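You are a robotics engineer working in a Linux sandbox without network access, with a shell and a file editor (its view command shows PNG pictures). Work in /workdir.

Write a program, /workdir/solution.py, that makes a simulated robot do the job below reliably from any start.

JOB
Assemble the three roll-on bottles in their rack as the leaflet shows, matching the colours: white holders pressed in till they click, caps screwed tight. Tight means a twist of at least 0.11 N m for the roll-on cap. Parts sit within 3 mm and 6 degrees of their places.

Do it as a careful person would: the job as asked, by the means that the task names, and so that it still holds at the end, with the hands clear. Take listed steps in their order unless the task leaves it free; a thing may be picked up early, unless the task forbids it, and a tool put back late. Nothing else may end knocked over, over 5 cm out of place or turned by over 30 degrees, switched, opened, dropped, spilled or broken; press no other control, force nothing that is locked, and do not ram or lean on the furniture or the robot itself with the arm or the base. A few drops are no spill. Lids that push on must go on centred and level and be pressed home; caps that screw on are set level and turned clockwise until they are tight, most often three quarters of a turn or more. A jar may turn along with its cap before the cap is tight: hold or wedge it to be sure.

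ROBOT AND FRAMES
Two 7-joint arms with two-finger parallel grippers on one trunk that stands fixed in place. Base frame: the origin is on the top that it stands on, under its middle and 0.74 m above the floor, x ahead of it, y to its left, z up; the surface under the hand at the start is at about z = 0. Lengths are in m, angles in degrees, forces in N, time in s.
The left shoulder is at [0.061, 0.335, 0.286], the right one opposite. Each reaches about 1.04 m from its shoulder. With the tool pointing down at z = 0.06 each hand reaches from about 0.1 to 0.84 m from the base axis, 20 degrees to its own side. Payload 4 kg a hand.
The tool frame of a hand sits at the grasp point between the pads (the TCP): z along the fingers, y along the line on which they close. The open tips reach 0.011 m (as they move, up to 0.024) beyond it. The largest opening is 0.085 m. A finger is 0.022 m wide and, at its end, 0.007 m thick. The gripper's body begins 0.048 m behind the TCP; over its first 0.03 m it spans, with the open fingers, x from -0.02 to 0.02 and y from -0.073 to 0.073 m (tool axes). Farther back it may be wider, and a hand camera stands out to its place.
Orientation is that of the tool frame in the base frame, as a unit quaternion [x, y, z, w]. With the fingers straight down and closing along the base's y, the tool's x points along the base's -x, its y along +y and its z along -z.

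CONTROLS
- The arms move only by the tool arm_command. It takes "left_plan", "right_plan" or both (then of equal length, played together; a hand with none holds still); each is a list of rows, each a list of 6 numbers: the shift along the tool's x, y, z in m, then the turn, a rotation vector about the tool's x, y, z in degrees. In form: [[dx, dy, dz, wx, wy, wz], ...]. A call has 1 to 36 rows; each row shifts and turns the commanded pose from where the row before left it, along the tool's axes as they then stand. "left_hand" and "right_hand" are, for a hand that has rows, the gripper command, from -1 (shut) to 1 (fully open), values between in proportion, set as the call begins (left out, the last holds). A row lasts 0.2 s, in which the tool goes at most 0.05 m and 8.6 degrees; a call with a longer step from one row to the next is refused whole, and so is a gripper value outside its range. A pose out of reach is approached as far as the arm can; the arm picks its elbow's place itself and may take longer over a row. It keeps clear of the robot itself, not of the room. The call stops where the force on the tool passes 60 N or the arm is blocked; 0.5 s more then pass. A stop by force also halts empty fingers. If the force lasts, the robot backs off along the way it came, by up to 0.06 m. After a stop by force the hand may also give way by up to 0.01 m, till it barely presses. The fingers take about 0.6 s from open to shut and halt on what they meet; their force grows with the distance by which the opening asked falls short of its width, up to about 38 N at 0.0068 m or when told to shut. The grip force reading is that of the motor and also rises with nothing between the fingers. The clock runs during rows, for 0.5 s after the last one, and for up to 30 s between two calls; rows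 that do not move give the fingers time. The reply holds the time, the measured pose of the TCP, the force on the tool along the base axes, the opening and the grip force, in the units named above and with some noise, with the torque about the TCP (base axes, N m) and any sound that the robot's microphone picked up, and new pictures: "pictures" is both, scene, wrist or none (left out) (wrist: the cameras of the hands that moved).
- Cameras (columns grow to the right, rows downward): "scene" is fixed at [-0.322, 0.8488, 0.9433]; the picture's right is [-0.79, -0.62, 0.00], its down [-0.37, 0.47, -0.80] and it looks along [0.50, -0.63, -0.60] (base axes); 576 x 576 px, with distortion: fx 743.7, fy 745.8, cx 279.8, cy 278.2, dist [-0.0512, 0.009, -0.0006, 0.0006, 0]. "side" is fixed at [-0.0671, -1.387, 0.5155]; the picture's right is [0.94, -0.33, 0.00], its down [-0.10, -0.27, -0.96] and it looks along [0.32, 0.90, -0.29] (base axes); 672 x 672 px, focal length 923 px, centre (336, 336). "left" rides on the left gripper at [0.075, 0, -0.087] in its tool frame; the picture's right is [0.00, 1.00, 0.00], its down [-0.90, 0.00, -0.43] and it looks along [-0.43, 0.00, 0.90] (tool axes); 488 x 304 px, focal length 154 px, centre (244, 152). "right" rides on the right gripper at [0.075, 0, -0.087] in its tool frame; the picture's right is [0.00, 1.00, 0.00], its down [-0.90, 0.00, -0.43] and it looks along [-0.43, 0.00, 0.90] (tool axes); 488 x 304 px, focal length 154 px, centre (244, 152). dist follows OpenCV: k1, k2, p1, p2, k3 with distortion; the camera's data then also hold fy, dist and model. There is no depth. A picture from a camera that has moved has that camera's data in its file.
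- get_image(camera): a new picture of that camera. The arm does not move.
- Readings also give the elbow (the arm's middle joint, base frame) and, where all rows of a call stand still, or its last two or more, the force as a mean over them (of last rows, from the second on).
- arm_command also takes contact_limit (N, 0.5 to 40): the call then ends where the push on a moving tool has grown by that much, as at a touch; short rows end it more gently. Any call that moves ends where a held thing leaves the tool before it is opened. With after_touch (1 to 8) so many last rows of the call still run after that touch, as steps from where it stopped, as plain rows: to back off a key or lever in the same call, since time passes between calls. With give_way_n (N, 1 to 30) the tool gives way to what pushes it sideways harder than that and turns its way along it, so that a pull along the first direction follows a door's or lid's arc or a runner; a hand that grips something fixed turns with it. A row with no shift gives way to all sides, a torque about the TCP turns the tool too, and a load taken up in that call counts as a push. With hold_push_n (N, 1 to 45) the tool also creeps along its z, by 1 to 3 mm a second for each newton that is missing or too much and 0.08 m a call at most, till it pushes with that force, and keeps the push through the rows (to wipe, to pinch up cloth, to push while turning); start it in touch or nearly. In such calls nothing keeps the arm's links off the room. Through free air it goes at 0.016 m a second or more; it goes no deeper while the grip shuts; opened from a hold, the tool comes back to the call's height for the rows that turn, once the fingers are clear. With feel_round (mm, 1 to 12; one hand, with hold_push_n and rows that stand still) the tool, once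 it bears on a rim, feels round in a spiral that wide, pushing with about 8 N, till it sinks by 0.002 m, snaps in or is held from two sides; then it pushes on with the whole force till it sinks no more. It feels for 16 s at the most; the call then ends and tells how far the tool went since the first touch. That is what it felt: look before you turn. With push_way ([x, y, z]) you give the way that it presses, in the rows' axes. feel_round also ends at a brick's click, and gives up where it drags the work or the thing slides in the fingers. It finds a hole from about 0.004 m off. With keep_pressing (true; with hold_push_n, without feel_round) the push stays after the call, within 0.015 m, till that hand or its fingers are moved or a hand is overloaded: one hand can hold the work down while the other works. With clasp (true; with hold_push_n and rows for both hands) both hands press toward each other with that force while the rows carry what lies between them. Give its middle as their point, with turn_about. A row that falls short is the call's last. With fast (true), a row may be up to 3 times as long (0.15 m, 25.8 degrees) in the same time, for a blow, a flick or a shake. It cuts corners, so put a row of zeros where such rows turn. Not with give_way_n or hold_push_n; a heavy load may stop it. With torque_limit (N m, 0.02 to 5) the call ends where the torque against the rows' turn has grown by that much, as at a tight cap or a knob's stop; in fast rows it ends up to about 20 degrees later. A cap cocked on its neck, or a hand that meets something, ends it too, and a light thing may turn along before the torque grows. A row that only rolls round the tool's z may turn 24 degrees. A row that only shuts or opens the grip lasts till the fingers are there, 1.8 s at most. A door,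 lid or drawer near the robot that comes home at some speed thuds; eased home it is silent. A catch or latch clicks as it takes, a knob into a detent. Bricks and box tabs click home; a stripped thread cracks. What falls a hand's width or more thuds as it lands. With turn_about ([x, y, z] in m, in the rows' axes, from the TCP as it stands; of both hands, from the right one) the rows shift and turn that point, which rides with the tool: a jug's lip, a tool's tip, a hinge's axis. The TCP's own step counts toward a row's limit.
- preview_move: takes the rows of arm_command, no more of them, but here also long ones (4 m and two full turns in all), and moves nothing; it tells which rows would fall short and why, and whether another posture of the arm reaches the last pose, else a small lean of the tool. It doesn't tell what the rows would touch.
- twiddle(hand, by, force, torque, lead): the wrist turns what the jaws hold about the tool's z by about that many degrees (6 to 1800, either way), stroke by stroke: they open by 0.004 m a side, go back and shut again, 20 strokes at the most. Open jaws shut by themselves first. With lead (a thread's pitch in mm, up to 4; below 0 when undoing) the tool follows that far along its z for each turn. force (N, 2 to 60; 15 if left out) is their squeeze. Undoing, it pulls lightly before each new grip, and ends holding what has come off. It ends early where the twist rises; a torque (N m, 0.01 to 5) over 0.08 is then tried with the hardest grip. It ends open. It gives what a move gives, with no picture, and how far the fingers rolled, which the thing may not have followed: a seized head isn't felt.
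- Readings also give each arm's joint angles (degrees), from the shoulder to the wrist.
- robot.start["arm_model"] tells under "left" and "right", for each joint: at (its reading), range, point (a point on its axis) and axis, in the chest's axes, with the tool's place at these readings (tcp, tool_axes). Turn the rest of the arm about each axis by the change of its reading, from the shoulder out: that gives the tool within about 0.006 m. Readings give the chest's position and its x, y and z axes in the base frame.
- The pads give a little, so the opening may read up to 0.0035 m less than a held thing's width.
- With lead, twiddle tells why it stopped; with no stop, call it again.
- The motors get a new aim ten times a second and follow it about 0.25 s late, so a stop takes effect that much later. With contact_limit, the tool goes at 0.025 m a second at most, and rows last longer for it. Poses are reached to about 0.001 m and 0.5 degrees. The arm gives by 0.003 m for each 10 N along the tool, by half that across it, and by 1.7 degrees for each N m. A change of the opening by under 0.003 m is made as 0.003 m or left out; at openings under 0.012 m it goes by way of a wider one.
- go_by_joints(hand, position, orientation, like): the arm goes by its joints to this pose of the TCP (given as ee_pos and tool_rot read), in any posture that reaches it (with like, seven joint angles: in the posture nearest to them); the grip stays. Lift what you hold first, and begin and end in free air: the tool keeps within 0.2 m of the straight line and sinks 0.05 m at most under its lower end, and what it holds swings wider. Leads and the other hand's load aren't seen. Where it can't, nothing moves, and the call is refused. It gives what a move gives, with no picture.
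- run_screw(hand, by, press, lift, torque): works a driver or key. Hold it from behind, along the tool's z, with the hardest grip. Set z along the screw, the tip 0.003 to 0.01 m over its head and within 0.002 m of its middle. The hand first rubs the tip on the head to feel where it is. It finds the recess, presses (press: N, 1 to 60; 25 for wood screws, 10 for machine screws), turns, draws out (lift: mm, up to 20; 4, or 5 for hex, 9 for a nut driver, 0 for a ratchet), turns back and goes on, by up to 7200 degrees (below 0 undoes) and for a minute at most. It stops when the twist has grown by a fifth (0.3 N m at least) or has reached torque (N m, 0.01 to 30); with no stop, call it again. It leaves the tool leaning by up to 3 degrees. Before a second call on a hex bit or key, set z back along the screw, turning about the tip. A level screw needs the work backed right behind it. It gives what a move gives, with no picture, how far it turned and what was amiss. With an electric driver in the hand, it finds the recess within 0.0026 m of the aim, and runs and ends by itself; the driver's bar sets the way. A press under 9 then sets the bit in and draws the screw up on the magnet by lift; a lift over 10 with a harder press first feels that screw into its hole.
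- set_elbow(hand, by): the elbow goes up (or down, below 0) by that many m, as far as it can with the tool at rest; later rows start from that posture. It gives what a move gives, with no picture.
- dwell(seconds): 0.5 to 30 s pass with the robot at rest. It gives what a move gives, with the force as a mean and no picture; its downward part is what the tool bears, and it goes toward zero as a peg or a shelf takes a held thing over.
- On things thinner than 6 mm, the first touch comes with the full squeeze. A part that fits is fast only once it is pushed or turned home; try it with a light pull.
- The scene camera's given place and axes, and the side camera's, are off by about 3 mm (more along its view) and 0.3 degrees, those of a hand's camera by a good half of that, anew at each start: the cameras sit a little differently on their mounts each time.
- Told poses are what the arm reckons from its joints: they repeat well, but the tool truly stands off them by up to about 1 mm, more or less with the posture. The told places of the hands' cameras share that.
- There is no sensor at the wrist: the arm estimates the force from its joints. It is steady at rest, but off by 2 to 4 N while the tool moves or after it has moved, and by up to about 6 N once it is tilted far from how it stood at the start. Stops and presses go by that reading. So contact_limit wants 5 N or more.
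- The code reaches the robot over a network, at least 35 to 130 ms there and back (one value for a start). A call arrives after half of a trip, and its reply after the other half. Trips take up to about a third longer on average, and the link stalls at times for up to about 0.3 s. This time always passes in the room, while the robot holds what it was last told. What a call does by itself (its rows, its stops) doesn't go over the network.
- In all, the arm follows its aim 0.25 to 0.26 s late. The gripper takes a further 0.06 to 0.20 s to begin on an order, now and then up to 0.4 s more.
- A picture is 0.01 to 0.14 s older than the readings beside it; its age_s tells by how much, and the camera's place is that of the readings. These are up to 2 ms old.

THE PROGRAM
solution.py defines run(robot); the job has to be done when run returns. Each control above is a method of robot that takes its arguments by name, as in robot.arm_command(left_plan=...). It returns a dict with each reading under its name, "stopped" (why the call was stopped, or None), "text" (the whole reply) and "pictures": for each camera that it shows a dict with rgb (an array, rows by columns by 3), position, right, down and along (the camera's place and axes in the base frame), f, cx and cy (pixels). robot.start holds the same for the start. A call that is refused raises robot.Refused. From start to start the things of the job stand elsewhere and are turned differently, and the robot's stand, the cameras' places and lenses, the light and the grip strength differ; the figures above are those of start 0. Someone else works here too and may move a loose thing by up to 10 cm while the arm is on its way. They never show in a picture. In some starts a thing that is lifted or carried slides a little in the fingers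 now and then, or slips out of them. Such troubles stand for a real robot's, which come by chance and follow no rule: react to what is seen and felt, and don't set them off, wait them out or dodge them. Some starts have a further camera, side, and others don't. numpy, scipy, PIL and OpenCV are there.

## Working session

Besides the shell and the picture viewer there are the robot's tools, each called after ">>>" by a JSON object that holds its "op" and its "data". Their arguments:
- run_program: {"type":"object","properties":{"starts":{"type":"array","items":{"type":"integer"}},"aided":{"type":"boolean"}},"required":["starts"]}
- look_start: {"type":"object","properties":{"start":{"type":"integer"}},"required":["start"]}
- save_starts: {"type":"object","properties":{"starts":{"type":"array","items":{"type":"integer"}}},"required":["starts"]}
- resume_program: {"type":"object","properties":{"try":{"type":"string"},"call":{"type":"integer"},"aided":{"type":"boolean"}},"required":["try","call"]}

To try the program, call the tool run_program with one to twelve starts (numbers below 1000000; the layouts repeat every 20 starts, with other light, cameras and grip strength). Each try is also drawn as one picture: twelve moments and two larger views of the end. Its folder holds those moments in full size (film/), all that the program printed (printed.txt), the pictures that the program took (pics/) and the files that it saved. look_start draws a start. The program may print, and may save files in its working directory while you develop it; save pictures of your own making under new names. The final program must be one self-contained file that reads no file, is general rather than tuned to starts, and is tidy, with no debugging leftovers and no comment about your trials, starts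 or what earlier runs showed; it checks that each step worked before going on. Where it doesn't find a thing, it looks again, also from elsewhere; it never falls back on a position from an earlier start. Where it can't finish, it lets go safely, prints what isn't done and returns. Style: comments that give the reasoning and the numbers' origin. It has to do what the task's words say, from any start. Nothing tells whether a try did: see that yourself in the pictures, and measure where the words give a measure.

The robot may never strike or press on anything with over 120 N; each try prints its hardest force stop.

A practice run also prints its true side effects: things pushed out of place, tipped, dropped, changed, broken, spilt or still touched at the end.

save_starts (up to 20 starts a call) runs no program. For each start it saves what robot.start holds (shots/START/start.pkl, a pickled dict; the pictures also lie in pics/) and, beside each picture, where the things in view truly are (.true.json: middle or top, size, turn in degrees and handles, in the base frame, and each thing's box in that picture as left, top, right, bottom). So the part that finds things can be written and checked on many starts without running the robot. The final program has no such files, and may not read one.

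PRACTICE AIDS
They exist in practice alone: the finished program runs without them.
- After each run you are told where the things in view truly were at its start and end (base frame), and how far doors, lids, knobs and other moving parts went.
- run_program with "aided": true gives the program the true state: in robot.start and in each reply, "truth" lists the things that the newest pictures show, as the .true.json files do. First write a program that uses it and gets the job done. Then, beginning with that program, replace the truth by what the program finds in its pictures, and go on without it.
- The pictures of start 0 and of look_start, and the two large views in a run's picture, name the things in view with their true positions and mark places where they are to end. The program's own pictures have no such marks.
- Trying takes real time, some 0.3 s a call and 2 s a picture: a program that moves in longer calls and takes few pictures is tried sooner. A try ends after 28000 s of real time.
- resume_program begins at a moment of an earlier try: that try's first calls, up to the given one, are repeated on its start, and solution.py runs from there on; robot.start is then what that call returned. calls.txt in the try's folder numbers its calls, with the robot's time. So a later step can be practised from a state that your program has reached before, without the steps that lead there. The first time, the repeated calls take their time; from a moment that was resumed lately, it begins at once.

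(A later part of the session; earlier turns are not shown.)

```bash
cd /workdir/w; cat src/2_vision.py
```

```text
# ---------------------------------------------------------------------------------- seeing

FINGER_TIP = 0.024  # beyond the TCP, at all openings under 0.05
SEEN = 0.55  # real parts mostly show 0.7 and more of their outline, drawings and labels under 0.5


def told_pose(picture):
    axes = np.array([picture[name] for name in ("right", "down", "along")]).T
    return Pose(np.array(picture["position"], float), Rot.from_matrix(axes))


class View:
    """A hand camera's picture, with the tool's pose and opening when it was taken."""

    def __init__(self, picture, tool, opening, mount):
        rgb = picture["rgb"].astype(np.float32)
        # Table and trays are grey and fill most of a picture: their tint is the camera's cast.
        lit = rgb[(rgb.min(2) > 45) & (rgb.max(2) < 250)]
        self.rgb = rgb / np.median(lit / lit.mean(1, keepdims=True), axis=0)
        red, green, blue = np.moveaxis(self.rgb, 2, 0)
        self.chroma = red - (green + blue) / 2 + 0.866j * (green - blue)
        # The told places of camera and tool disagree by up to 1 mm, whichever way the hand is
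        # turned.  It is the tool that is steered, so the camera's place is reckoned from it.
        self.frame = Pose(tool.pos, told_pose(picture).rot)
        self.focal = picture["f"]
        self.centre = np.array([picture["cx"], picture["cy"]]) - 0.5
        self.tool, self.opening = tool, opening
        self.set_mount(mount)

    def set_mount(self, mount):
        """`mount` is the camera's true pose, seen from the TCP along the camera's told axes."""
        self.mount, self.camera = mount, self.frame * mount
        self.axes = self.camera.rot.as_matrix()

    def depth(self, points):
        return (points - self.camera.pos) @ self.axes[:, 2]

    def project(self, points):
        local = (points - self.camera.pos) @ self.axes
        return self.focal * local[..., :2] / np.maximum(local[..., 2:], 1e-3) + self.centre

    def on_level(self, pixel, z):
        """Where the ray through a pixel comes down to height z (far off, if it never does)."""
        ray = self.axes @ np.r_[(pixel - self.centre) / self.focal, 1]
        return self.camera.pos + ray * (z - self.camera.pos[2]) / min(ray[2], -1e-3)

    def signal(self, name):
        """A picture in which the named colour is high; it mixes linearly across an edge."""
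        if name == "white":
            return self.rgb.min(2)
        if name == "dark":
            return 255 - self.rgb.mean(2)
        return (self.chroma * np.exp(-1j * np.radians(HUES[name]))).real

    def saturation(self, points):
        values = abs(self.chroma) / (self.rgb.max(2) + 1)
        return np.median(map_coordinates(values, self.project(points).T[::-1], order=1, mode="nearest"))

    def masks(self, colour):
        """Where the colour is, at several levels: balls are pale, and white is only lighter than its ground."""
        if colour == "white":
            light = cv2.GaussianBlur(self.signal("white"), (0, 0), 0.6)
            return [light > level for level in np.geomspace(70, 245, 20)]
        in_hue = abs(wrap(np.degrees(np.angle(self.chroma)) - HUES[colour])) < 32
        return [in_hue & (abs(self.chroma) > level * (8 + 0.13 * self.rgb.max(2))) for level in (1, 0.75, 0.55)]

    def shows(self, points, cover=()):
        """Which points are in the picture, and behind neither the gripper nor a block of `cover`."""
        pixels = self.project(points)
        size = np.array(self.rgb.shape[1::-1])
        seen = (self.depth(points) > 0.02) & (pixels > 3).all(1) & (pixels < size - 4).all(1)
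        for block in cover:
            seen &= ~block.hides(self.camera.pos, points)
        inner = self.opening / 2 + 0.0025
        tip = FINGER_TIP + 0.001 if self.opening < 0.07 else 0.015
        # Boxes round the palm, and round each side's finger and links.
        boxes = [[[-0.025, -0.08, -0.1], [0.025, 0.08, -0.046]]]
        for side in (-1, 1):
            boxes.append([[-0.013, side * inner, -0.05], [0.013, side * (inner + 0.016), tip]])
            boxes.append([[-0.02, side * inner, -0.05], [0.02, side * 0.08, tip - 0.04]])
        for box in boxes:
            seen &= ~hidden(self.camera.pos, points, self.tool, box)
        return seen


class Polygon:
    """The convex hull of some pixels."""

    def __init__(self, pixels):
        self.index = cv2.convexHull(pixels.astype(np.float32), returnPoints=False)[:, 0]
        self.corners = pixels[self.index]
        sides = np.roll(self.corners, -1, 0) - self.corners
        self.lengths = np.linalg.norm(sides, axis=1) + 1e-9
        self.normals = sides[:, ::-1] * [1, -1] / self.lengths[:, None]

    def distance(self, pixels):
        """How far pixels lie beyond its sides; below 0 inside."""
        return ((pixels[:, None] - self.corners) * self.normals).sum(2).max(1)


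def outline_samples(view, pose, outline, cover=()):
    """The points of a thing that the picture shows on that outline, a pixel apart, and its normals."""
    eye = pose.inv()(view.camera.pos) - UP * outline.pieces[0][0, 2]
    if not outline.seen_from[0] <= np.degrees(np.arcsin(eye[2] / np.linalg.norm(eye))) <= outline.seen_from[1]:
        return [], []
    polygons = [Polygon(view.project(pose(piece))) for piece in outline.pieces]
    points, normals = [], []
    for piece, polygon in zip(outline.pieces, polygons):
        corners, ends = piece[polygon.index], np.cumsum(polygon.lengths)
        along = np.arange(0, min(ends[-1], 2000))
        side = np.searchsorted(ends, along)
        rest, length = ends[side] - along, polygon.lengths[side]
        share = (rest / length)[:, None]
        samples = corners[side] * share + np.roll(corners, -1, 0)[side] * (1 - share)
        keep = view.shows(pose(samples), cover)
        if len(corners) == 4:  # blur rounds a rectangle's corners off
            keep &= np.minimum(rest, length - rest) > 2.5
        beyond = view.project(pose(samples)) + 1.5 * polygon.normals[side]
        for other in polygons:
            if other is not polygon:
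                keep &= other.distance(beyond) > 0
        points.append(samples[keep])
        normals.append(polygon.normals[side][keep])
    return np.vstack(points), np.vstack(normals)


def find_edges(signal, pixels, normals, reach, contrast):
    """For each pixel the place within `reach` along its normal where the signal falls."""
    steps = np.arange(-reach - 2, reach + 2.01, 0.25)  # so 8 steps are 2 px
    lines = pixels[:, None] + steps[:, None] * normals[:, None]
    values = map_coordinates(signal, [lines[..., 1], lines[..., 0]], order=1, mode="nearest")
    inside, outside, offsets = values[:, :-16], values[:, 16:], steps[8:-8]
    fall = (values[:, 4:-12] - values[:, 12:-4]) * np.exp(-(offsets / reach) ** 2 / 2)
    fall *= (outside < contrast * inside) & (inside - outside > 10)
    best, rows = fall.argmax(1), np.arange(len(pixels))
    found = (fall[rows, best] > 0) & (best > 0) & (best < len(offsets) - 1)
    slope = np.clip(-np.diff(values[rows[:, None], best[:, None] + np.arange(1, 16)]), 0, None) ** 2
    offset = offsets[best] + slope @ (np.arange(14) - 6.5) / 4 / (slope.sum(1) + 1e-9)
    return pixels + offset[:, None] * normals, found


def nudged(pose, change):
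    """The pose after a shift and a turn (rotation vector) in its own axes."""
    return pose * Pose(change[:3], Rot.from_rotvec(change[3:6], degrees=True))


@dataclass
class Fit:
    pose: Pose
    mount: Pose
    visible: np.ndarray  # pixels of each outline
    matched: np.ndarray  # those of them that lie within a pixel of an edge

    @property
    def share(self):
        return self.matched.sum() / max(self.visible.sum(), 20)  # a few pixels match by chance


def fit(views, pose, shape, spread, frame=None, mount_spread=None, cover=(), reaches=(5, 3, 2, 2)):
    """Move a shape until its outlines lie on the pictures' edges.

    `spread` is how far it may plausibly shift along, and turn about, the axes of `frame` (or its
    own).  With `mount_spread` the camera's mount is fitted too.  Edges are sought within
    `reaches` pixels.
    """
    frame = frame or pose
    in_frame = frame.inv() * pose
    spread = np.r_[spread, np.zeros(6) if mount_spread is None else mount_spread]
    free, first_mount = spread > 0, views[0].mount

    def unpack(guess):
        change = np.zeros(12)
        change[free] = guess * spread[free]
        mount = nudged(first_mount, change[6:])
        if mount_spread is not None:
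            for view in views:
                view.set_mount(mount)
        return nudged(frame, change) * in_frame, mount

    def misses(guess):
        now = unpack(guess)[0]
        return np.concatenate([((view.project(now(points)) - edges) * normals).sum(1)
                               for view, points, edges, normals in matches])

    guess = np.zeros(free.sum())
    for reach in reaches:
        now, matches, owners, visible = unpack(guess)[0], [], [], np.zeros(len(shape))
        for view, (i, outline) in product(views, enumerate(shape)):
            points, normals = outline_samples(view, now, outline, cover)
            if len(points):
                edges, found = find_edges(view.signal(outline.signal), view.project(now(points)),
                                          normals, reach, outline.contrast)
                visible[i] += len(points)
                owners += [i] * found.sum()
                if found.any():
                    matches.append((view, points[found], edges[found], normals[found]))
        if len(owners) < 12:
            return Fit(*unpack(0 * guess), visible, 0 * visible)
        # Edges scatter by about 0.3 px, and more than that at first; neighbours err alike.
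        scale = 0.3 if reach <= 2 else 1.0
        guess = least_squares(lambda g: np.r_[robust(misses(g) / scale) / 2, g], guess, max_nfev=12).x
    return Fit(*unpack(guess), visible, np.bincount(owners, abs(misses(guess)) < 1, len(shape)))


def robust(misses):
    """Residuals whose squares are Cauchy's loss, so that stray edges count for little."""
    return np.sign(misses) * np.sqrt(np.log1p(misses ** 2))


def on_table(point):
    """Whether a point is in the part of the table that the hands can work on."""
    return 0.05 < point[0] < 0.66 and abs(point[1]) < 0.75


def spot_rack(view):
    """The rack's rough pose, from the row of three patches in a map of the plane of its top."""
    cell = 0.002
    xs, ys = np.arange(0.0, 0.5, cell), np.arange(-0.36, 0.4, cell)
    grid = np.stack([*np.meshgrid(xs, ys), np.full((len(ys), len(xs)), RACK_TOP)], -1)
    pixels = view.project(grid).astype(np.float32)
    maps = [cv2.remap(view.masks(c)[0].astype(np.float32), pixels, None, cv2.INTER_LINEAR) for c in HUES]
    offsets = np.arange(-17, 18) * cell
    kernel_grid = np.stack([*np.meshgrid(offsets, offsets), np.zeros((35, 35))], -1).reshape(-1, 3)
    best = (0.0, None)
    for yaw in range(0, 360, 4):
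        beyond = (abs(turned(-yaw).apply(kernel_grid)[:, :2]) - np.array(PATCH_SIZE) / 2).max(1)
        patch, margin = beyond < 0, (beyond > 0.002) & (beyond < 0.008)
        kernel = (patch / patch.sum() - margin / margin.sum()).reshape(35, 35).astype(np.float32)
        total = 0
        for i, colour_map in enumerate(maps):
            shift = turned(yaw).apply([PITCH * (i - 1), PATCH_Y, 0]) / cell
            total = total + cv2.warpAffine(cv2.filter2D(colour_map, -1, kernel) / 3,
                                           np.array([[1, 0, -shift[0]], [0, 1, -shift[1]]]), (len(xs), len(ys)))
        row, column = np.unravel_index(total.argmax(), total.shape)
        if total[row, column] > best[0]:
            best = (total[row, column], upright(xs[column], ys[row], 0, yaw))
    return best[1] if best[0] > 0.4 else None


def blobs(view, kind, colour, cover):
    """The convex hulls of a colour's patches that are about the size of such a part."""
    # A bottle's patches are joined across its labels.
    gap = int(view.focal * 0.025 / view.camera.pos[2]) | 1 if kind == "bottle" else 3
    corners = np.array([[-0.5, 0], [0.5, 0], [0, -0.5], [0, 0.5]], np.float32)
    hulls = []
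    for mask in view.masks(colour):
        mask = cv2.morphologyEx(mask.astype(np.uint8), cv2.MORPH_CLOSE, np.ones((gap, gap), np.uint8))
        for contour in cv2.findContours(mask, cv2.RETR_LIST, cv2.CHAIN_APPROX_SIMPLE)[0]:
            if cv2.contourArea(contour, oriented=True) < 0:  # not a hole
                hull = cv2.convexHull((contour.astype(np.float32) + corners).reshape(-1, 2))
                place = view.on_level(centroid(hull), HEIGHT[kind] / 2)
                size = cv2.contourArea(hull) * (view.depth(place) / view.focal / WIDTH[kind]) ** 2
                over_rack = view.on_level(centroid(hull), RACK_TOP + 0.008)
                if (on_table(place) and 0.35 < size < 7 and view.shows(over_rack[None], cover)[0]
                        and all(overlap(hull, other) < 0.85 for other in hulls)):
                    hulls.append(hull)
    return hulls


def centroid(hull):
    moments = cv2.moments(hull)
    return np.array([moments["m10"], moments["m01"]]) / max(moments["m00"], 1e-9)


def silhouette(view, pose, points):
    return cv2.convexHull(view.project(pose(points)).astype(np.float32))


def overlap(first, second):
    """Intersection over union of two convex polygons."""
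    areas = cv2.contourArea(first), cv2.contourArea(second)
    shared = min(max(cv2.intersectConvexConvex(first, second)[0], 0), *areas)
    return shared / max(sum(areas) - shared, 1e-9)


def stances(kind, fallen):
    """The ways in which a part can rest, as lists of its turns."""
    yaws = range(0, 90, 10) if kind == "bottle" else [0]
    standing = [[turned(yaw) for yaw in yaws]]
    if not fallen or kind == "ball":
        return standing
    lying = [tipped(heading, LYING[kind]) for heading in range(0, 360, 20)]
    return standing + [[tipped(yaw, 180) for yaw in yaws], lying]


def spot(view, kind, colour, fallen, ground, cover):
    """For each blob of the colour that could be such a part, the poses that explain it best."""
    found = []
    choices = [[(rot, resting_height(kind, rot)) for rot in stance] for stance in stances(kind, fallen)]
    for blob in blobs(view, kind, colour, cover):
        aim = centroid(blob)
        level = ground(view.on_level(aim, RACK_TOP + WIDTH[kind] / 2))[0]
        for choice in choices:
            guesses = []
            for rot, height in choice:
                middle = view.on_level(aim, level + height)
                pose = posed(kind, middle, rot)
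                pose = pose.shifted(middle - view.on_level(centroid(silhouette(view, pose, SURFACE[kind])), middle[2]))
                guesses.append(Thing(kind, colour, pose, overlap(silhouette(view, pose, SURFACE[kind]), blob)))
                if guesses[-1].score < 0.15:
                    break
            best = max(guesses, key=lambda thing: thing.score)
            if best.score > 0.45:
                found.append(best)
                if abs(best.pose.tilt - 90) < 45:  # a blob hardly tells one end from the other
                    found.append(replace(best, pose=posed(kind, best.middle, turned(180) * best.pose.rot)))
    return found


def distinct(things, alike=False):
    """Of several things at one place (and `alike` in kind and stance), the one that explains most."""
    kept = []
    for thing in sorted(things, key=lambda thing: (0.45 - thing.score) * thing.extent):
        rivals = [other for other in kept
                  if not alike or other.kind == thing.kind and other.pose.axis @ thing.pose.axis > 0.8]
        if all(np.linalg.norm(thing.middle - other.middle) > 0.014 for other in rivals):
            kept.append(thing)
    return kept


def refine(views, thing, rise=0.0, tilt=0.0, cover=()):
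    """The part's exact pose; its height, and its tilt if it lies, may be off by so much."""
    lying = abs(thing.pose.tilt - 90) < 45
    yaw = 10 if thing.kind == "bottle" or lying else 0
    tilt *= lying
    found = fit(views, thing.pose, outlines(thing.kind, thing.colour), [0.005, 0.005, rise, tilt, tilt, yaw],
                frame=Pose(thing.middle, Rot.identity()), cover=cover)
    # A mouth that should show and doesn't means that the part is the other way round.
    weakest = ((found.matched + 3) / (found.visible + 3)).min()
    can_rest = not lying or abs(found.pose.tilt - 90) < 32
    return replace(thing, pose=found.pose, score=can_rest * (found.share - max(0.35 - weakest, 0)),
                   extent=found.visible.sum())


def gilding(view, cap):
    """How much more golden than its own colour a cap is at its band, on the camera's side."""
    ring = circle(WIDTH["cap"] / 2, CAP_BAND - 0.001)
    nearest = np.argsort(ring @ cap.pose.inv()(view.camera.pos))[-len(ring) // 3:]
    pixels = view.project(cap.pose(ring[nearest]))
    hue = HUES[cap.colour]
    off_hue = (view.chroma * np.exp(-1j * np.radians(hue))).imag * np.sign(wrap(GOLD - hue))
    return map_coordinates(off_hue, pixels.T[::-1], order=1, mode="nearest").mean()


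def settled(views, thing, ground):
    """The part on the nearest level of the ground, scored for how well it rests there."""
    gap = min((level - thing.surface[:, 2].min() for level in ground(thing.middle)), key=abs)
    doubt = 0.015 * views[0].depth(thing.middle)  # so well do two pictures give a height
    score = thing.score - max(abs(gap) - doubt, 0) / 0.02
    score -= 0.05 * (1 - thing.pose.axis[2])  # a part seldom lands upside down
    if thing.kind == "cap":  # its outline is alike both ways round; the band reads 25 and more
        score += 0.2 * np.clip(np.mean([gilding(view, thing) for view in views]) / 25, 0, 1)
    return replace(thing, pose=thing.pose.shifted(UP * gap), score=score)


def identify(views, sorts, fallen, ground, cover):
    """The parts of these sorts (kind, colour) that all the pictures bear out, the best first.

    `ground` gives the heights that a thing at some place may rest on, the likeliest first.
    """
    spotted = [thing for view in views for sort in sorts for thing in spot(view, *sort, fallen, ground, cover)]
    found = [settled(views, refine(views, thing, rise=0.008, tilt=8, cover=cover), ground)
             for thing in distinct(spotted, alike=True)]
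    note("all", [(str(t), (t.middle * 1000).round().tolist(), round(t.pose.tilt), round(bearing(t.pose.axis)), round(float(t.score), 2), round((t.score - .45) * t.extent)) for t in found if t.score > 0.5])
    return distinct([thing for thing in found if thing.score > 0.48])
```

```bash
cd /workdir/w; cat src/3_arm.py; cat src/dev.py src/chaos.py
```

```text
# ---------------------------------------------------------------------------------- moving

UPPER_ARM, FOREARM, WRIST = 0.421, 0.314, 0.31  # between the joints and on to the TCP, as in the arm model
NEAREST, FARTHEST = 0.26, 0.71  # the wrist's distance from the shoulder that the elbow allows
JOINT_ROOM = np.array([150, 110, 150, 143, 150, 105, 150])  # their ranges, less some room for fine moves
SWING_HEIGHT = 0.21  # while its lean changes, the tool may sink by 0.05 m
OPEN = 0.085


def tool_rot(heading, lean=0.0):
    """Fingers down, camera on the side `heading`, the wrist leant to that side by `lean`."""
    return tipped(heading + 180, 180 - lean)


def heading_of(rot):
    return bearing(rot.apply([0, 1, 0])) + 90


def tip_towards(heading, axis):
    """By how much an axis has tipped from the vertical towards `heading`."""
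    return np.degrees(np.arctan2(axis @ towards(heading), axis[2]))


def hand_gap(tool, opening, blocks):
    """How near hand, camera and wrist come to the blocks; they are taken as balls (x, y, z, radius)."""
    half = opening / 2
    balls = [[0.075, 0, -0.087, 0.03]] + [[0, 0, -back, 0.048] for back in (0.11, 0.18, 0.25, 0.31)]
    for side in (-1, 1):
        balls += [[x, side * (half + 0.0035), z, 0.005] for x in (-0.007, 0.007) for z in (0.019, 0.005)]
        balls += [[0, side * (half + 0.01), -0.015, 0.015], [0, side * 0.05, -0.06, 0.025]]
    balls = np.array(balls)
    centres = tool(balls[:, :3])
    return min((block.gaps(centres) - balls[:, 3]).min() for block in blocks)


class Arm:
    """One arm with its gripper and camera."""

    def __init__(self, robot, side, tall):
        self.robot, self.side = robot, side
        self.tall = tall  # blocks round what reaches up into the hand's ways
        self.sign = 1 if side == "left" else -1
        self.shoulder = np.array([0.06, 0.33 * self.sign, 0.286])
        self.reply = robot.start
        camera = told_pose(robot.start["pictures"][side])
        self.mount = Pose(self.pose.pos, camera.rot).inv() * camera
        self.heard = ""
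        self.aim = self.pose  # rows start from the commanded pose, which the robot doesn't tell

    def reading(self, name):
        return self.reply[f"{self.side}_{name}"]

    @property
    def pose(self):
        return Pose(np.array(self.reading("ee_pos"), float), Rot.from_quat(self.reading("tool_rot")))

    @property
    def opening(self):
        return self.reading("gripper_width")

    def wrist(self, pose):
        return pose([0, 0, -WRIST]) - self.shoulder

    def joints(self, pose):
        """The joint angles for a pose with the elbow on top; None if it is out of reach."""
        wrist = self.wrist(pose)
        span = np.linalg.norm(wrist)
        if not NEAREST - 1e-6 <= span <= FARTHEST:
            return None
        bend = np.arccos((span ** 2 - UPPER_ARM ** 2 - FOREARM ** 2) / (2 * UPPER_ARM * FOREARM))
        pitch = np.arccos(wrist[2] / span) - np.arctan2(FOREARM * np.sin(bend), UPPER_ARM + FOREARM * np.cos(bend))
        forearm = tipped(bearing(wrist), np.degrees(pitch + bend))
        roll, nod, twist = (forearm.inv() * pose.rot * turned(180)).as_euler("ZYZ", degrees=True)
        if abs(roll) > 130:  # the same pose with the wrist bent the other way
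            roll, nod, twist = wrap(roll + 180), -nod, wrap(twist + 180)
        angles = np.array([-bearing(wrist), np.degrees(pitch), 0, np.degrees(bend), roll, nod, twist])
        angles[::2] *= self.sign
        return angles if (abs(angles) <= JOINT_ROOM).all() else None

    def pose_at(self, joints):
        """The reverse of `joints`."""
        swing, pitch, _, bend, *wrist = joints * np.resize([self.sign, 1], 7)
        forearm = tipped(-swing, pitch + bend)
        rot = forearm * Rot.from_euler("ZYZ", wrist, degrees=True) * turned(180)
        limbs = ((tipped(-swing, pitch), UPPER_ARM), (forearm, FOREARM), (rot, WRIST))
        return Pose(self.shoulder + sum(limb.apply(UP * length) for limb, length in limbs), rot)

    def strain(self, pose):
        """A cost that grows towards the wrist's limits and where it is straight; infinite out of reach."""
        way = [self.joints(stage) for stage in [pose] + self.way_out(pose, 0.18)]
        if any(angles is None for angles in way) or abs(np.diff(way, axis=0))[:, ::2].max() > 90:
            return np.inf
        roll, nod, twist = way[0][4:]
        return (twist / 110) ** 4 + (roll / 60) ** 2 + max(15 - abs(nod), 0) / 5

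    def way_out(self, pose, height):
        """From a pose straight up to `height`; a hand that leans much goes higher, and then upright."""
        if pose.tilt > 155:
            return [self.raised(pose, height)]
        high = self.raised(pose, max(height, SWING_HEIGHT))
        return [high, self.raised(Pose(high.pos, tool_rot(heading_of(pose.rot))))]

    def way(self, goal, height):
        """The corners of a way to over the goal: at `height`, or higher if the arm's arc nears something tall."""
        def room(corners):
            angles = [self.joints(corner) for corner in corners]
            if any(joints is None for joints in angles):
                return -np.inf
            arc = np.vstack([np.linspace(start, end, 9) for start, end in pairwise(angles)])
            return min(0.02, *(hand_gap(self.pose_at(joints), OPEN, self.tall) for joints in arc))

        return max((self.way_out(self.aim, level) + self.way_out(goal, level)[::-1]
                    for level in np.maximum(height, [0, 0.22, 0.27, 0.32])), key=room)

    def raised(self, pose, height=0.0):
        """The pose raised to `height`, and out of the zone round the shoulder that the wrist can't enter."""
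        wrist = self.wrist(pose)
        lacking = NEAREST ** 2 - wrist[:2] @ wrist[:2]
        return pose.shifted(UP * max(np.sqrt(lacking) - wrist[2] if lacking > 0 else 0, height - pose.pos[2], 0))

    def take(self, reply):
        """Note the reply of a call that may have ended anywhere."""
        self.reply = reply
        self.heard += str(reply.get("heard", ""))
        self.aim = self.pose
        return reply

    def follow(self, poses, opening=None, rest=0, **options):
        """One row to each pose and `rest` rows standing still; gives why it stopped, or None."""
        rows, last = [], self.aim
        for pose in poses:
            step = last.inv() * pose
            rows.append([float(v) for v in (*step.pos, *step.rot.as_rotvec(degrees=True))])
            last = pose
        rows += [[0.0] * 6] * rest
        if opening is not None:
            options[f"{self.side}_hand"] = float(np.clip(2 * opening / OPEN - 1, -1, 1))
        if self.take(self.robot.arm_command(**{f"{self.side}_plan": rows}, **options))["stopped"]:
            return self.reply["stopped"]
        # The tool scatters by some 0.4 mm round the commanded pose; a larger gap means that
        # the command itself has changed.
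        gap = last.inv() * self.pose
        if np.linalg.norm(gap.pos) < 0.0015 and gap.rot.magnitude() < np.radians(1):
            self.aim = nudged(last, 0.5 * np.r_[gap.pos, gap.rot.as_rotvec(degrees=True)])
        return None

    def move(self, goal, **options):
        """Straight to a near goal, by up to 0.04 m and 8 degrees a row."""
        shift, turn = goal.pos - self.aim.pos, (self.aim.rot.inv() * goal.rot).as_rotvec()
        count = int(max(np.linalg.norm(shift) / 0.04, np.degrees(np.linalg.norm(turn)) / 8)) + 1
        return self.follow([Pose(self.aim.pos + shift * share, self.aim.rot * Rot.from_rotvec(turn * share))
                            for share in np.arange(1, count + 1) / count], **options)

    def swing(self, pose):
        """Go to a pose by the joints; gives why the arm stopped, or None.

        Steered by rows over long ways, the first and third joints wind up against each other
        until one is at its limit.
        """
        like = self.joints(pose)
        if like is None:
            return "out of reach"
        return self.take(self.robot.go_by_joints(hand=self.side, position=pose.pos.tolist(),
                                                 orientation=pose.rot.as_quat().tolist(), like=like.tolist()))["stopped"]

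    def travel(self, goal, height, opening=None):
        """Up to `height`, across, and down to the goal, through free air."""
        stopped = None
        if apart(goal.pos, self.aim.pos) > 0.01 or (self.aim.rot.inv() * goal.rot).magnitude() > 0.1:
            up, *across = self.way(goal, height)
            if up.pos[2] > self.aim.pos[2] + 0.002:
                stopped = self.move(up)
            for pose in across:
                stopped = stopped or self.swing(pose)
        stopped = stopped or self.move(goal, opening=opening, rest=2)
        if stopped or np.linalg.norm(self.pose.pos - goal.pos) > 0.005:
            raise Trouble(f"the {self.side} arm didn't get there ({stopped or 'out of reach'})")

    def turn(self, angle, step, **options):
        """Roll about the tool's z, clockwise from above, by `step` a row."""
        count = int(abs(angle) / step) + 1
        return self.follow([nudged(self.aim, np.r_[np.zeros(5), angle * k / count])
                            for k in range(1, count + 1)], **options)

    def rise(self, by, **options):
        return self.move(self.aim.shifted(UP * by), **options)

    def grip(self, opening):
        self.follow([], opening=opening, rest=4)

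    def look(self):
        picture = self.robot.get_image(camera=self.side)["pictures"][self.side]
        return View(picture, self.pose, self.opening, self.mount)

    def go_home(self, height=0.2):
        """Out of the other arm's way, and higher than the leaflet (0.265 m)."""
        self.travel(Pose(np.array([0.3, 0.43 * self.sign, 0.36]), tool_rot(-20 * self.sign)), height, OPEN)




# ---- development logging
import pickle, re
np.set_printoptions(precision=4, suppress=True, linewidth=200)
_N = [0]
import builtins
def print(*a):
    with open("log.txt", "a") as f: builtins.print(*a, file=f)
    if not str(a[0]).startswith(" "): builtins.print(*a)
_look = Arm.look
def _logged_look(self):
    reply = self.robot.get_image(camera=self.side)
    picture = reply["pictures"][self.side]
    _truth(self, reply)
    _N[0] += 1
    with open("views.pkl", "ab") as f:
        pickle.dump((_N[0], self.side, picture, self.pose.pos, self.pose.rot.as_quat(), self.opening,
                     self.mount.pos, self.mount.rot.as_quat()), f)
    print(f"    [view {_N[0]} {self.side}]")
    return View(picture, self.pose, self.opening, self.mount)
Arm.look = _logged_look
_take = Arm.take
_C = [0]
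def _logged_take(self, reply):
    _take(self, reply)
    extra = [l for l in reply["text"].split("\n") if not re.match(r"(left_|right_|chest|t:|left joints allow|right joints allow|truth)", l)]
    p = self.pose
    print(f"      {reply['t']:.1f} {self.side[0]} {p.pos*1000} h{heading_of(p.rot):.1f} l{180-p.tilt:.1f} w{self.opening*1000:.1f} g{self.reading('grip_force')} F{self.reading('force')} T{self.reading('torque')[2]} q{np.round(self.reading('joint angles')).astype(int)}", " | ".join(extra))
    return reply
Arm.take = _logged_take
def note(*a): print("  #", *a)
import time as _time
_run = run
def run(robot):
    t0 = _time.time()
    try: _run(robot)
    finally: print("real", round(_time.time() - t0), "cpu", round(_time.process_time()))

_last = {}
def _truth(arm, reply):
    """aided runs only: log what truly is in the hand, and tilted things"""
    T = reply.get("truth") or []
    with open("truth.pkl", "ab") as f: pickle.dump((_N[0] + 1, T), f)
    for t in T:
        if "centre" not in t: continue
        local = arm.pose.inv()(t["centre"])
        if np.linalg.norm(local - [0, 0, 0.02]) < 0.02 or t.get("tilt", 0) > 3 and "ball" != t["name"][-4:]:
            print("  @", t["name"], t["centre"], "tool", (local * 1000).round(1), "tilt", t.get("tilt"), "yaw", t.get("yaw"))
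# ---- chaos: parts are let go during the carry, or aimed aside
_hover = Job.hover
_state = {}
def _chaos(J):
    if not _state:
        rng = np.random.default_rng(int(J.robot.start["left_ee_pos"][0] * 1e4) + int(J.rack.pos[1] * 1e5) % 1000 + SEED)
        _state["rng"] = rng
        _state["drop"] = {(k, list(HUES)[rng.integers(3)]) for k in HEIGHT} | {(k, list(HUES)[rng.integers(3)]) for k in ("holder", "cap")}
        _state["aside"] = {(k, list(HUES)[rng.integers(3)]) for k in HEIGHT if k != "ball"}
    return _state
def _chaos_hover(self, arm, held, kind, colour):
    S = _chaos(self)
    if self.load and (kind, colour) in S["drop"]:
        S["drop"].remove((kind, colour))
        share = min(1, max(0, S["rng"].uniform(-0.5, 1.1)))
        end = tool_for(held, self.seat(colour, CLEAR), self.rack.yaw + self.seat_heading(arm, held, kind, colour)[1])
        start = arm.aim
        turn = (start.rot.inv() * end.rot).as_rotvec()
        pos = start.pos + (end.pos - start.pos) * share; pos[2] = end.pos[2] if share else S["rng"].uniform(start.pos[2] + .03, end.pos[2])
        try: arm.travel(arm.raised(Pose(pos, start.rot * Rot.from_rotvec(turn * share))), pos[2])
        except Trouble: pass
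        print("DROP", kind, colour, round(share, 2), arm.pose.pos)
        v = S["rng"].normal(0, 1, 3) * [0.01, 0.01, 0]
        arm.follow([arm.aim.shifted(v * k) for k in (1, 2, 3)], opening=arm.opening + 0.01)
        arm.grip(WIDTH[kind] - 0.008)
        raise Trouble("dropped")
    tool_at = _hover(self, arm, held, kind, colour)
    if self.load and (kind, colour) in S["aside"]:
        S["aside"].remove((kind, colour))
        off = towards(S["rng"].uniform(0, 360)) * S["rng"].uniform(0.0015, 0.0035)
        print("ASIDE", kind, colour, off * 1000)
        return lambda z: tool_at(z).shifted(off)
    return tool_at
Job.hover = _chaos_hover
SEED = 1
```

```bash
cd /workdir/w; sed -n 1,370p src/4_job.py
```

```text
# ---------------------------------------------------------------------------------- gripping

# How far above a part's foot the finger tips take it: a bottle clear of the rack's top, a holder
# by the upper 9 mm of its cup, a ball 3 mm under its middle, a cap by its upper 22 mm.
GRIP = {"bottle": 0.035, "holder": 0.011, "ball": 0.0052, "cap": 0.014}
FINGER_WIDTH = 0.022
ROOM = 0.012  # by how much the fingers open wider than a part to go round it
LEANS = (0, 5, 8, 11, 14, 17, 20)  # near the shoulder the wrist has to lean away from it
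# Between these leans lies a quarter turn of a part.  Beyond them the camera, on one side, and
# the fingers' links, on the other, come within 0.01 m of the ground.
TURNING_LEANS = (35, 20, 0, -20, -35, -55)
AIMS = (0, 90, -90)  # the tips that a fallen part is set down with

# The robot's own mast and the arms' feet.
ROBOT = [Block(0, 0, 0.11, radius=0.075), Block(-0.04, 0, 0.5, radius=0.04),
         Block(0.06, 0.33, 0.4, radius=0.06), Block(0.06, -0.33, 0.4, radius=0.06)]


def leaflet_zone(foot):
    """Steps round the right half of the table from `foot` on, where the leaflet leans back, 0.265 m high."""
    return [Block(foot + back + 0.15, -0.4, top, (0.3, 0.72)) for back, top in ((0, 0.09), (0.045, 0.18), (0.09, 0.27))]


def hindrance(arm, tool, opening, obstacles):
    """What it costs to bring the hand to a pose: the strain on the arm, and nearness to things."""
    gap = hand_gap(tool, opening, obstacles)
    return arm.strain(tool) + 800 * max(0.012 - gap, 0) + 6000 * max(0.001 - gap, 0)


def hold_for(kind, lean):
    """An upright part's pose in the frame of a tool that takes it with this lean."""
    rot = tool_rot(0, lean).inv()
    # A leaning finger reaches lower with one corner: a ball goes near that, to spare its seat.
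    aside = 0.006 if kind == "ball" and lean else 0.0
    dip = (FINGER_WIDTH / 2 - aside) * np.sin(np.radians(lean)) if kind == "ball" else 0.0
    return Pose(np.array([aside, 0, FINGER_TIP]) - rot.apply(UP * (GRIP[kind] + dip * 0.7)), rot)


def turning_hold(kind, lean, tips, share):
    """The hold for taking a part with this lean at the first of two tips and leaving it at the second.

    The finger tips go 4 mm past its axis at this share of its height, if their corners then stay
    2 mm off the ground.
    """
    ups = np.array([tipped(0, -tip).apply(UP) for tip in tips])
    lowest = [FINGER_WIDTH / 2 * abs(np.sin(np.radians(lean + tip - tips[0]))) + 0.002
              - resting_height(kind, tipped(0, tip)) for tip in tips]
    heights = np.maximum(lowest - ups[:, 2] * HEIGHT[kind] * (share - 0.5), -0.004)
    point = UP * HEIGHT[kind] * share + np.linalg.pinv(ups, rcond=0.3) @ heights
    rot = tool_rot(0, lean - tips[0])
    return Pose(point - rot.apply(UP * FINGER_TIP), rot).inv()


def tool_for(held, foot, heading):
    """The tool's pose that stands the held part upright at `foot`."""
    return Pose(np.array(foot, float), turned(heading)) * held.inv()


def sides(thing):
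    """The headings from which the fingers can take a part by its width."""
    if 10 < thing.pose.tilt < 170:
        return bearing(thing.pose.axis) + np.array([0, 180])
    return thing.pose.yaw + np.arange(0, 360, 90 if thing.kind == "bottle" else 15)


def lie_in_hand(view, part):
    """How far towards the camera's side the held part's top is; None if it isn't seen.

    One camera can't tell a slide along the fingers from one across them: both show in this.
    In the gripper's shadow, a holder may show only a quarter of its outline.
    """
    pads = view.tool * Pose(UP * (FINGER_TIP - 0.005), part.pose.rot)
    spread = [0.004, 0.0005, 0, 0, 0 if part.kind == "ball" else 6, 0]
    found = fit([view], view.tool * part.pose, outlines(part.kind, part.colour), spread, pads, reaches=(6, 3, 2, 2))
    top = (view.tool.inv() * found.pose)(UP * HEIGHT[part.kind])
    note("in hand", round((top - part.pose(UP * HEIGHT[part.kind]))[0] * 1000, 1), round(found.share, 2))
    return top[0] if found.share > 0.15 else None


@dataclass
class Load:
    """A part in the fingers."""
    part: Thing  # with its pose in the tool's frame
    origin: Pose  # of the tool, where it took the part
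    lie: float = None  # see lie_in_hand


# ---------------------------------------------------------------------------------- the job

CLEAR = 0.118  # a capped bottle in the rack is 0.102 high
TOUCH = 7  # N; the force reading is off by up to 4 N in motion
TIGHT = 0.16  # N m: the 0.11 asked for, and a margin for the reading
LEAD = 2.5  # mm that a cap sinks in a turn
TRIES, SEARCHES = 15, 3  # for one part, before it is given up
# Where the hand looks for parts (y to the arm's own side): over its tray, then all round that.
LOOKOUTS = ((0.35, 0.36), (0.27, 0.08), (0.45, 0.17), (0.27, 0.55), (0.48, 0.45), (0.24, -0.1))


def shade(kind, colour):
    """The colour of the part that belongs to the bottle of this colour."""
    return "white" if kind == "holder" else colour


class Job:
    def __init__(self, robot):
        self.robot = robot
        self.leaflet = leaflet_zone(0.46)  # just behind the right tray at its nearest, until that is seen
        self.left, self.right = Arm(robot, "left", self.leaflet), Arm(robot, "right", self.leaflet)
        # Bottles and holders are on the left tray, balls and caps on the right one.
        self.kinds = {self.left: ("bottle", "holder"), self.right: ("ball", "cap")}
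        self.to_do = [(kind, colour) for kind in HEIGHT for colour in HUES]
        self.rack = None
        self.tops = dict.fromkeys(HUES, RACK_TOP)  # how high each pocket is built up
        self.load = None
        self.last_place = None  # where the hand set down or lost the present part
        self.fallen = False  # whether parts may have fallen over
        self.misses = []  # the places and headings at which the fingers didn't get the present part

    # -- the rack

    def seat(self, colour, z):
        """The point at height z on the axis of that colour's pocket."""
        return self.rack([PITCH * (list(HUES).index(colour) - 1), POCKET_Y, z])

    def stacks(self, margin, but=None, higher=0.0):
        """Blocks round what stands in the rack's pockets."""
        return [Block(*self.seat(colour, 0)[:2], top + margin + higher, [WIDTH["bottle"]] * 2, self.rack.yaw, margin)
                for colour, top in self.tops.items() if top > RACK_TOP and colour != but]

    def rack_block(self):
        return Block(*self.rack.pos[:2], RACK_TOP - 0.001, RACK_SIZE, self.rack.yaw)

    def obstacles(self, others=(), but=None):
        parts = [block_round(other.surface) for other in others]
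        return ROBOT + self.leaflet + [self.rack_block()] + self.stacks(0, but) + parts

    def ground(self, point):
        """The heights that a part at this place may rest on, the likeliest first."""
        if (abs(self.rack.inv()(point)[:2]) < np.array(RACK_SIZE) / 2).all():
            return RACK_TOP, HOME["bottle"], 0.0
        return TRAY_FLOOR, 0.0

    def find_rack(self, arm):
        """Look for the rack from above; gives the picture that showed it."""
        for x, y, heading in ((0.23, 0.04, 0), (0.23, -0.06, -30 * arm.sign), (0.33, 0.12, 0), (0.18, 0.04, 40)):
            arm.travel(Pose(np.array([x, y, 0.28]), tool_rot(heading)), 0.2)
            view = arm.look()
            pose = spot_rack(view)
            if pose is not None:
                self.rack = pose
                found = fit([view], pose, outlines("rack", None), [0.005, 0.005, 0, 0, 0, 4], cover=self.stacks(0.005))
                if found.share > 0.6:
                    self.rack = found.pose
                    return view
        raise Trouble("the rack is not to be seen")

    def calibrate(self, arm):
        """The camera sits up to 2 mm off its told place, and a pocket leaves 0.75 mm of play.

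        Turned round the tool's axis, a wrong mount makes the rack seem to wander; the mount is
        the one for which it stands still.
        """
        for _ in range(3):
            views = [self.find_rack(arm)]
            for twist in (-120, -40, 40, 120):
                heading = bearing(self.rack.pos - arm.shoulder) + twist
                arm.travel(arm.raised(Pose(self.rack.pos + UP * 0.12, tool_rot(heading))), 0.12)
                views.append(arm.look())
            found = fit(views, self.rack, outlines("rack", None), [0.005, 0.005, 0, 0, 0, 4],
                        mount_spread=[0.002] * 3 + [0.25] * 3)
            note("calibration", found.pose.pos, found.pose.yaw, found.share, found.mount.pos, found.mount.rot.as_rotvec(degrees=True))
            if found.share > 0.9:
                self.rack, arm.mount = found.pose, found.mount
                return
        raise Trouble(f"the {arm.side} camera's pictures of the rack don't agree")

    def track_rack(self, view):
        """Correct the rack's pose from a close picture; false if it doesn't show the rack there."""
        cover = self.stacks(0.004)
        if self.load:
            carried = view.tool(self.load.part.surface)
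            cover.append(replace(block_round(carried, 0.004), bottom=carried[:, 2].min() - 0.004))
        found = fit([view], self.rack, outlines("rack", None), [0.003, 0.003, 0, 0, 0, 1.5], cover=cover)
        note("rack", (found.pose.pos - self.rack.pos) * 1000, round(wrap(found.pose.yaw - self.rack.yaw), 2), round(found.share, 2), found.matched.sum())
        good = found.share > 0.75 and found.matched.sum() > 80
        if good:
            self.rack = found.pose
        return good

    def look_over_rack(self, arm):
        """Measure the rack from straight above its patches, where nothing hides them."""
        for _ in range(3):
            rot = arm.aim.rot
            above = self.rack([0, PATCH_Y, 0.27]) + towards(heading_of(rot)) * 0.02
            pose = arm.raised(Pose(above - rot.apply([0.075, 0, -0.087]), rot))
            if arm.strain(pose) < np.inf:
                arm.travel(pose, pose.pos[2])
                if self.track_rack(arm.look()):
                    return
            self.find_rack(arm)
        raise Trouble("the rack doesn't keep its place")

    def seat_heading(self, arm, held, kind, colour):
        """What the best way to turn the hand over a seat costs, and its turn from the rack."""
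        options, obstacles = [], self.obstacles(but=colour)
        # A bottle fits its pocket four ways.  The patches show best with the camera on their side.
        for turn in range(-180, 180, 90 if kind == "bottle" else 15):
            tool = tool_for(held, self.seat(colour, HOME[kind]), self.rack.yaw - 90 + turn)
            options.append(((turn / 90) ** 2 + hindrance(arm, tool, WIDTH[kind] + ROOM, obstacles), turn - 90))
        return min(options)

    def hover(self, arm, held, kind, colour):
        """Go over a seat and measure the rack; gives the tool's pose as a function of the height of the part's foot."""
        def tool_at(z):
            return tool_for(held, self.seat(colour, z), self.rack.yaw + turn)

        measured = False
        for _ in range(4):
            cost, turn = self.seat_heading(arm, held, kind, colour)
            if cost == np.inf:
                raise Trouble(f"the {colour} pocket is out of reach")
            arm.travel(tool_at(CLEAR), tool_at(CLEAR).pos[2])
            view = arm.look()
            if self.load:
                self.check_load(arm, view)
            if self.track_rack(view) or measured:
                return tool_at
            before = self.rack
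            self.look_over_rack(arm)
            measured = np.linalg.norm(self.rack.pos - before.pos) < 0.003
        raise Trouble("the rack doesn't keep its place")

    # -- finding parts

    def pictures(self, arm, poses):
        views = []
        for pose in poses:
            arm.travel(arm.raised(pose), CLEAR + FINGER_TIP, OPEN)
            views.append(arm.look())
        return views

    def views_round(self, arm, point):
        """Two pictures of a place from near by, from sides as far apart as arm and room allow."""
        obstacles, choices = self.obstacles(), []
        for twist in range(-170, 180, 20):
            heading = bearing(point - arm.shoulder) + twist
            pose = arm.raised(Pose(point * [1, 1, 0] + towards(heading) * 0.045 + UP * 0.15, tool_rot(heading)))
            choices.append((hindrance(arm, pose, OPEN, obstacles), twist, pose))
        cost, *poses = min(((first[0] + second[0] + max(140 - abs(wrap(first[1] - second[1])), 0) / 5,
                             first[2], second[2]) for first, second in combinations(choices, 2)),
                           key=lambda option: option[0])
        note("round", round(cost, 1))
        if cost > 25:
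            raise Trouble("there is no room to look from near by")
        return self.pictures(arm, poses)

    def loose_parts(self, arm, views):
        """The parts that the pictures show, but not in the rack or drawn in the leaflet."""
        # A cap could pass for a fallen bottle, unless it is sought as well.
        sorts = sorted({(kind, shade(kind, colour)) for kind, colour in self.to_do
                        if kind in self.kinds[arm] or self.fallen and kind == "cap"})
        things = identify(views, sorts, self.fallen, self.ground, [self.rack_block()] + self.stacks(0.003, higher=0.02))
        return [thing for thing in things if self.leaflet[0].gaps(thing.middle[None])[0] > -0.01]

    def examine(self, arm, point):
        """The parts round a place; only from near by does it show how they rest."""
        try:
            return [thing for thing in self.loose_parts(arm, self.views_round(arm, point)) if thing.score > SEEN]
        except (Trouble, self.robot.Refused) as trouble:
            print(f"Looking elsewhere: {trouble}.")
            return []

    def sightings(self, arm):
        """The parts that are seen from one place after the other, with a test of which are seen well."""
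        place, self.last_place = self.last_place, None
        if place is not None:
            yield self.examine(arm, place), lambda thing: apart(thing.middle, place) < 0.035
        for x, y in LOOKOUTS:
            poses = [Pose(np.array([x, (y + aside) * arm.sign, 0.27]), tool_rot(0)) for aside in (-0.08, 0.08)]
            things = self.loose_parts(arm, self.pictures(arm, poses))
            caps = [thing.middle[0] for thing in things if thing.kind == "cap"]
            if len(caps) == len(HUES) and not self.fallen:
                self.leaflet[:] = leaflet_zone(np.median(caps) + 0.095)  # it stands 0.1 m behind their row
            yield things, lambda thing: thing.score > 0.7 and not self.fallen

    def find(self, arm, kind, colour):
        """Gives a part of that kind and colour, and the others round it."""
        def wanted(things):
            return [thing for thing in things if (thing.kind, thing.colour) == (kind, colour)]

        for things, seen_well in self.sightings(arm):
            for thing in wanted(things):
                near = things if seen_well(thing) else self.examine(arm, thing.middle)
                part = min(wanted(near), key=lambda other: apart(other.middle, thing.middle), default=None)
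                if part and apart(part.middle, thing.middle) < 0.035:
                    return part, [other for other in near if other is not part]
        raise Lost(f"no {colour} {kind} is to be seen")

    # -- taking parts

    def cost_to_take(self, arm, thing, held, obstacles):
        tool = thing.pose * held.inv()
        again = sum(max(np.cos(np.radians(heading_of(tool.rot) - heading)), 0) ** 4
                    for place, heading in self.misses if apart(place, thing.middle) < 0.015)
        return hindrance(arm, tool, WIDTH[thing.kind] + ROOM, obstacles) + 15 * again

    def plan_grip(self, arm, thing, colour, others):
        """The hold that reaches both a standing part and its seat, and the part as that hold sees it."""
        kind, options, obstacles = thing.kind, [], self.obstacles(others)
        for lean in LEANS:
            if options and lean > min(option[0] for option in options):
                break
            held = hold_for(kind, lean)
            at_seat = 0 if kind == "ball" else self.seat_heading(arm, held, kind, colour)[0]
            for heading in sides(thing):
                facing = replace(thing, pose=posed(kind, thing.middle, turned(heading)))
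                options.append((lean + at_seat + self.cost_to_take(arm, facing, held, obstacles), facing, held))
        return self.cheapest(options, thing)

    def bare_places(self, arm):
        """Free, flat places between the trays; only so far from the shoulder can the hand lean back."""
        arm.travel(Pose(np.array([0.42, 0.02, 0.27]), tool_rot(0)), CLEAR + FINGER_TIP, 0.04)
        view = arm.look()
        light = cv2.GaussianBlur(view.signal("white"), (0, 0), 0.7)
        disc = np.vstack([circle(radius, 0) for radius in np.arange(0.003, 0.045, 0.003)])
        places = []
        for x, y in product(np.arange(0.38, 0.55, 0.02), np.arange(-0.14, 0.2, 0.02)):
            values = map_coordinates(light, view.project(disc + [x, y, 0]).T[::-1], order=1)
            # A tray's rim is under half as light as the table; shadows are paler than that.
            places.append((values.min() / max(values.max(), 1), np.array([x, y, 0.0])))
        evenest = max(evenness for evenness, _ in places)
        note("bare", evenest, sum(evenness > min(0.75, evenest - 0.05) for evenness, _ in places))
        return [place for evenness, place in places if evenness > min(0.75, evenest - 0.05)
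                and 0.46 < apart(place, arm.shoulder) < 0.56][::2]

    def plan_turn(self, arm, thing, others, places):
        """Like plan_grip, for a fallen part; also gives the pose to set it down in.

        That is upright if the hand can lean so, or else lying the best way for the next turn.
        """
        kind, options, obstacles = thing.kind, [], self.obstacles(others)

        @cache
        def set_down(lean, tip, new_tip, share):
            held = turning_hold(kind, lean, (tip, new_tip), share)
            choices = [(np.inf, held, None)]
            for place, turn in product(places, (0, -15, 15, -45, 45, -90, 90, -130, 130)):
                rot = tipped(bearing(place - arm.shoulder) + turn, new_tip)
                pose = posed(kind, place + UP * resting_height(kind, rot), rot)
                cost = hindrance(arm, pose * held.inv(), WIDTH[kind] + ROOM, obstacles)
                if abs(new_tip) > 45 and cost < np.inf:
                    next_tool = Pose(place + UP * 0.035, tool_rot(bearing(pose.axis), max(TURNING_LEANS)))
                    cost += 15 + min(hindrance(arm, next_tool, WIDTH[kind] + ROOM, obstacles), 15)
                choices.append((cost, held, pose))
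            return min(choices, key=lambda choice: choice[0])

        for heading, lean, aim in product(sides(thing), TURNING_LEANS, AIMS):
            tip = round(tip_towards(heading, thing.pose.axis)) if thing.pose.tilt < 170 else 180
            turn = np.clip(lean + wrap(aim - tip), min(TURNING_LEANS), max(TURNING_LEANS)) - lean
            new_tip = wrap(tip + turn)
            if abs(new_tip - aim) <= 8:  # it rocks the rest of the way when let go
                facing = replace(thing, pose=posed(kind, thing.middle, tipped(heading, tip)))
                # Off its middle there may be more room beside it.
                cost, share = min((self.cost_to_take(arm, facing, turning_hold(kind, lean, (tip, new_tip), share),
                                                     obstacles) + 10 * abs(share - 0.5), share)
                                  for share in (0.3, 0.5, 0.7))
                if cost < np.inf:
                    more, held, pose = set_down(lean, tip, new_tip, share)
                    options.append((cost + more + abs(lean) / 50, facing, held, pose))
        return self.cheapest(options, thing)
```

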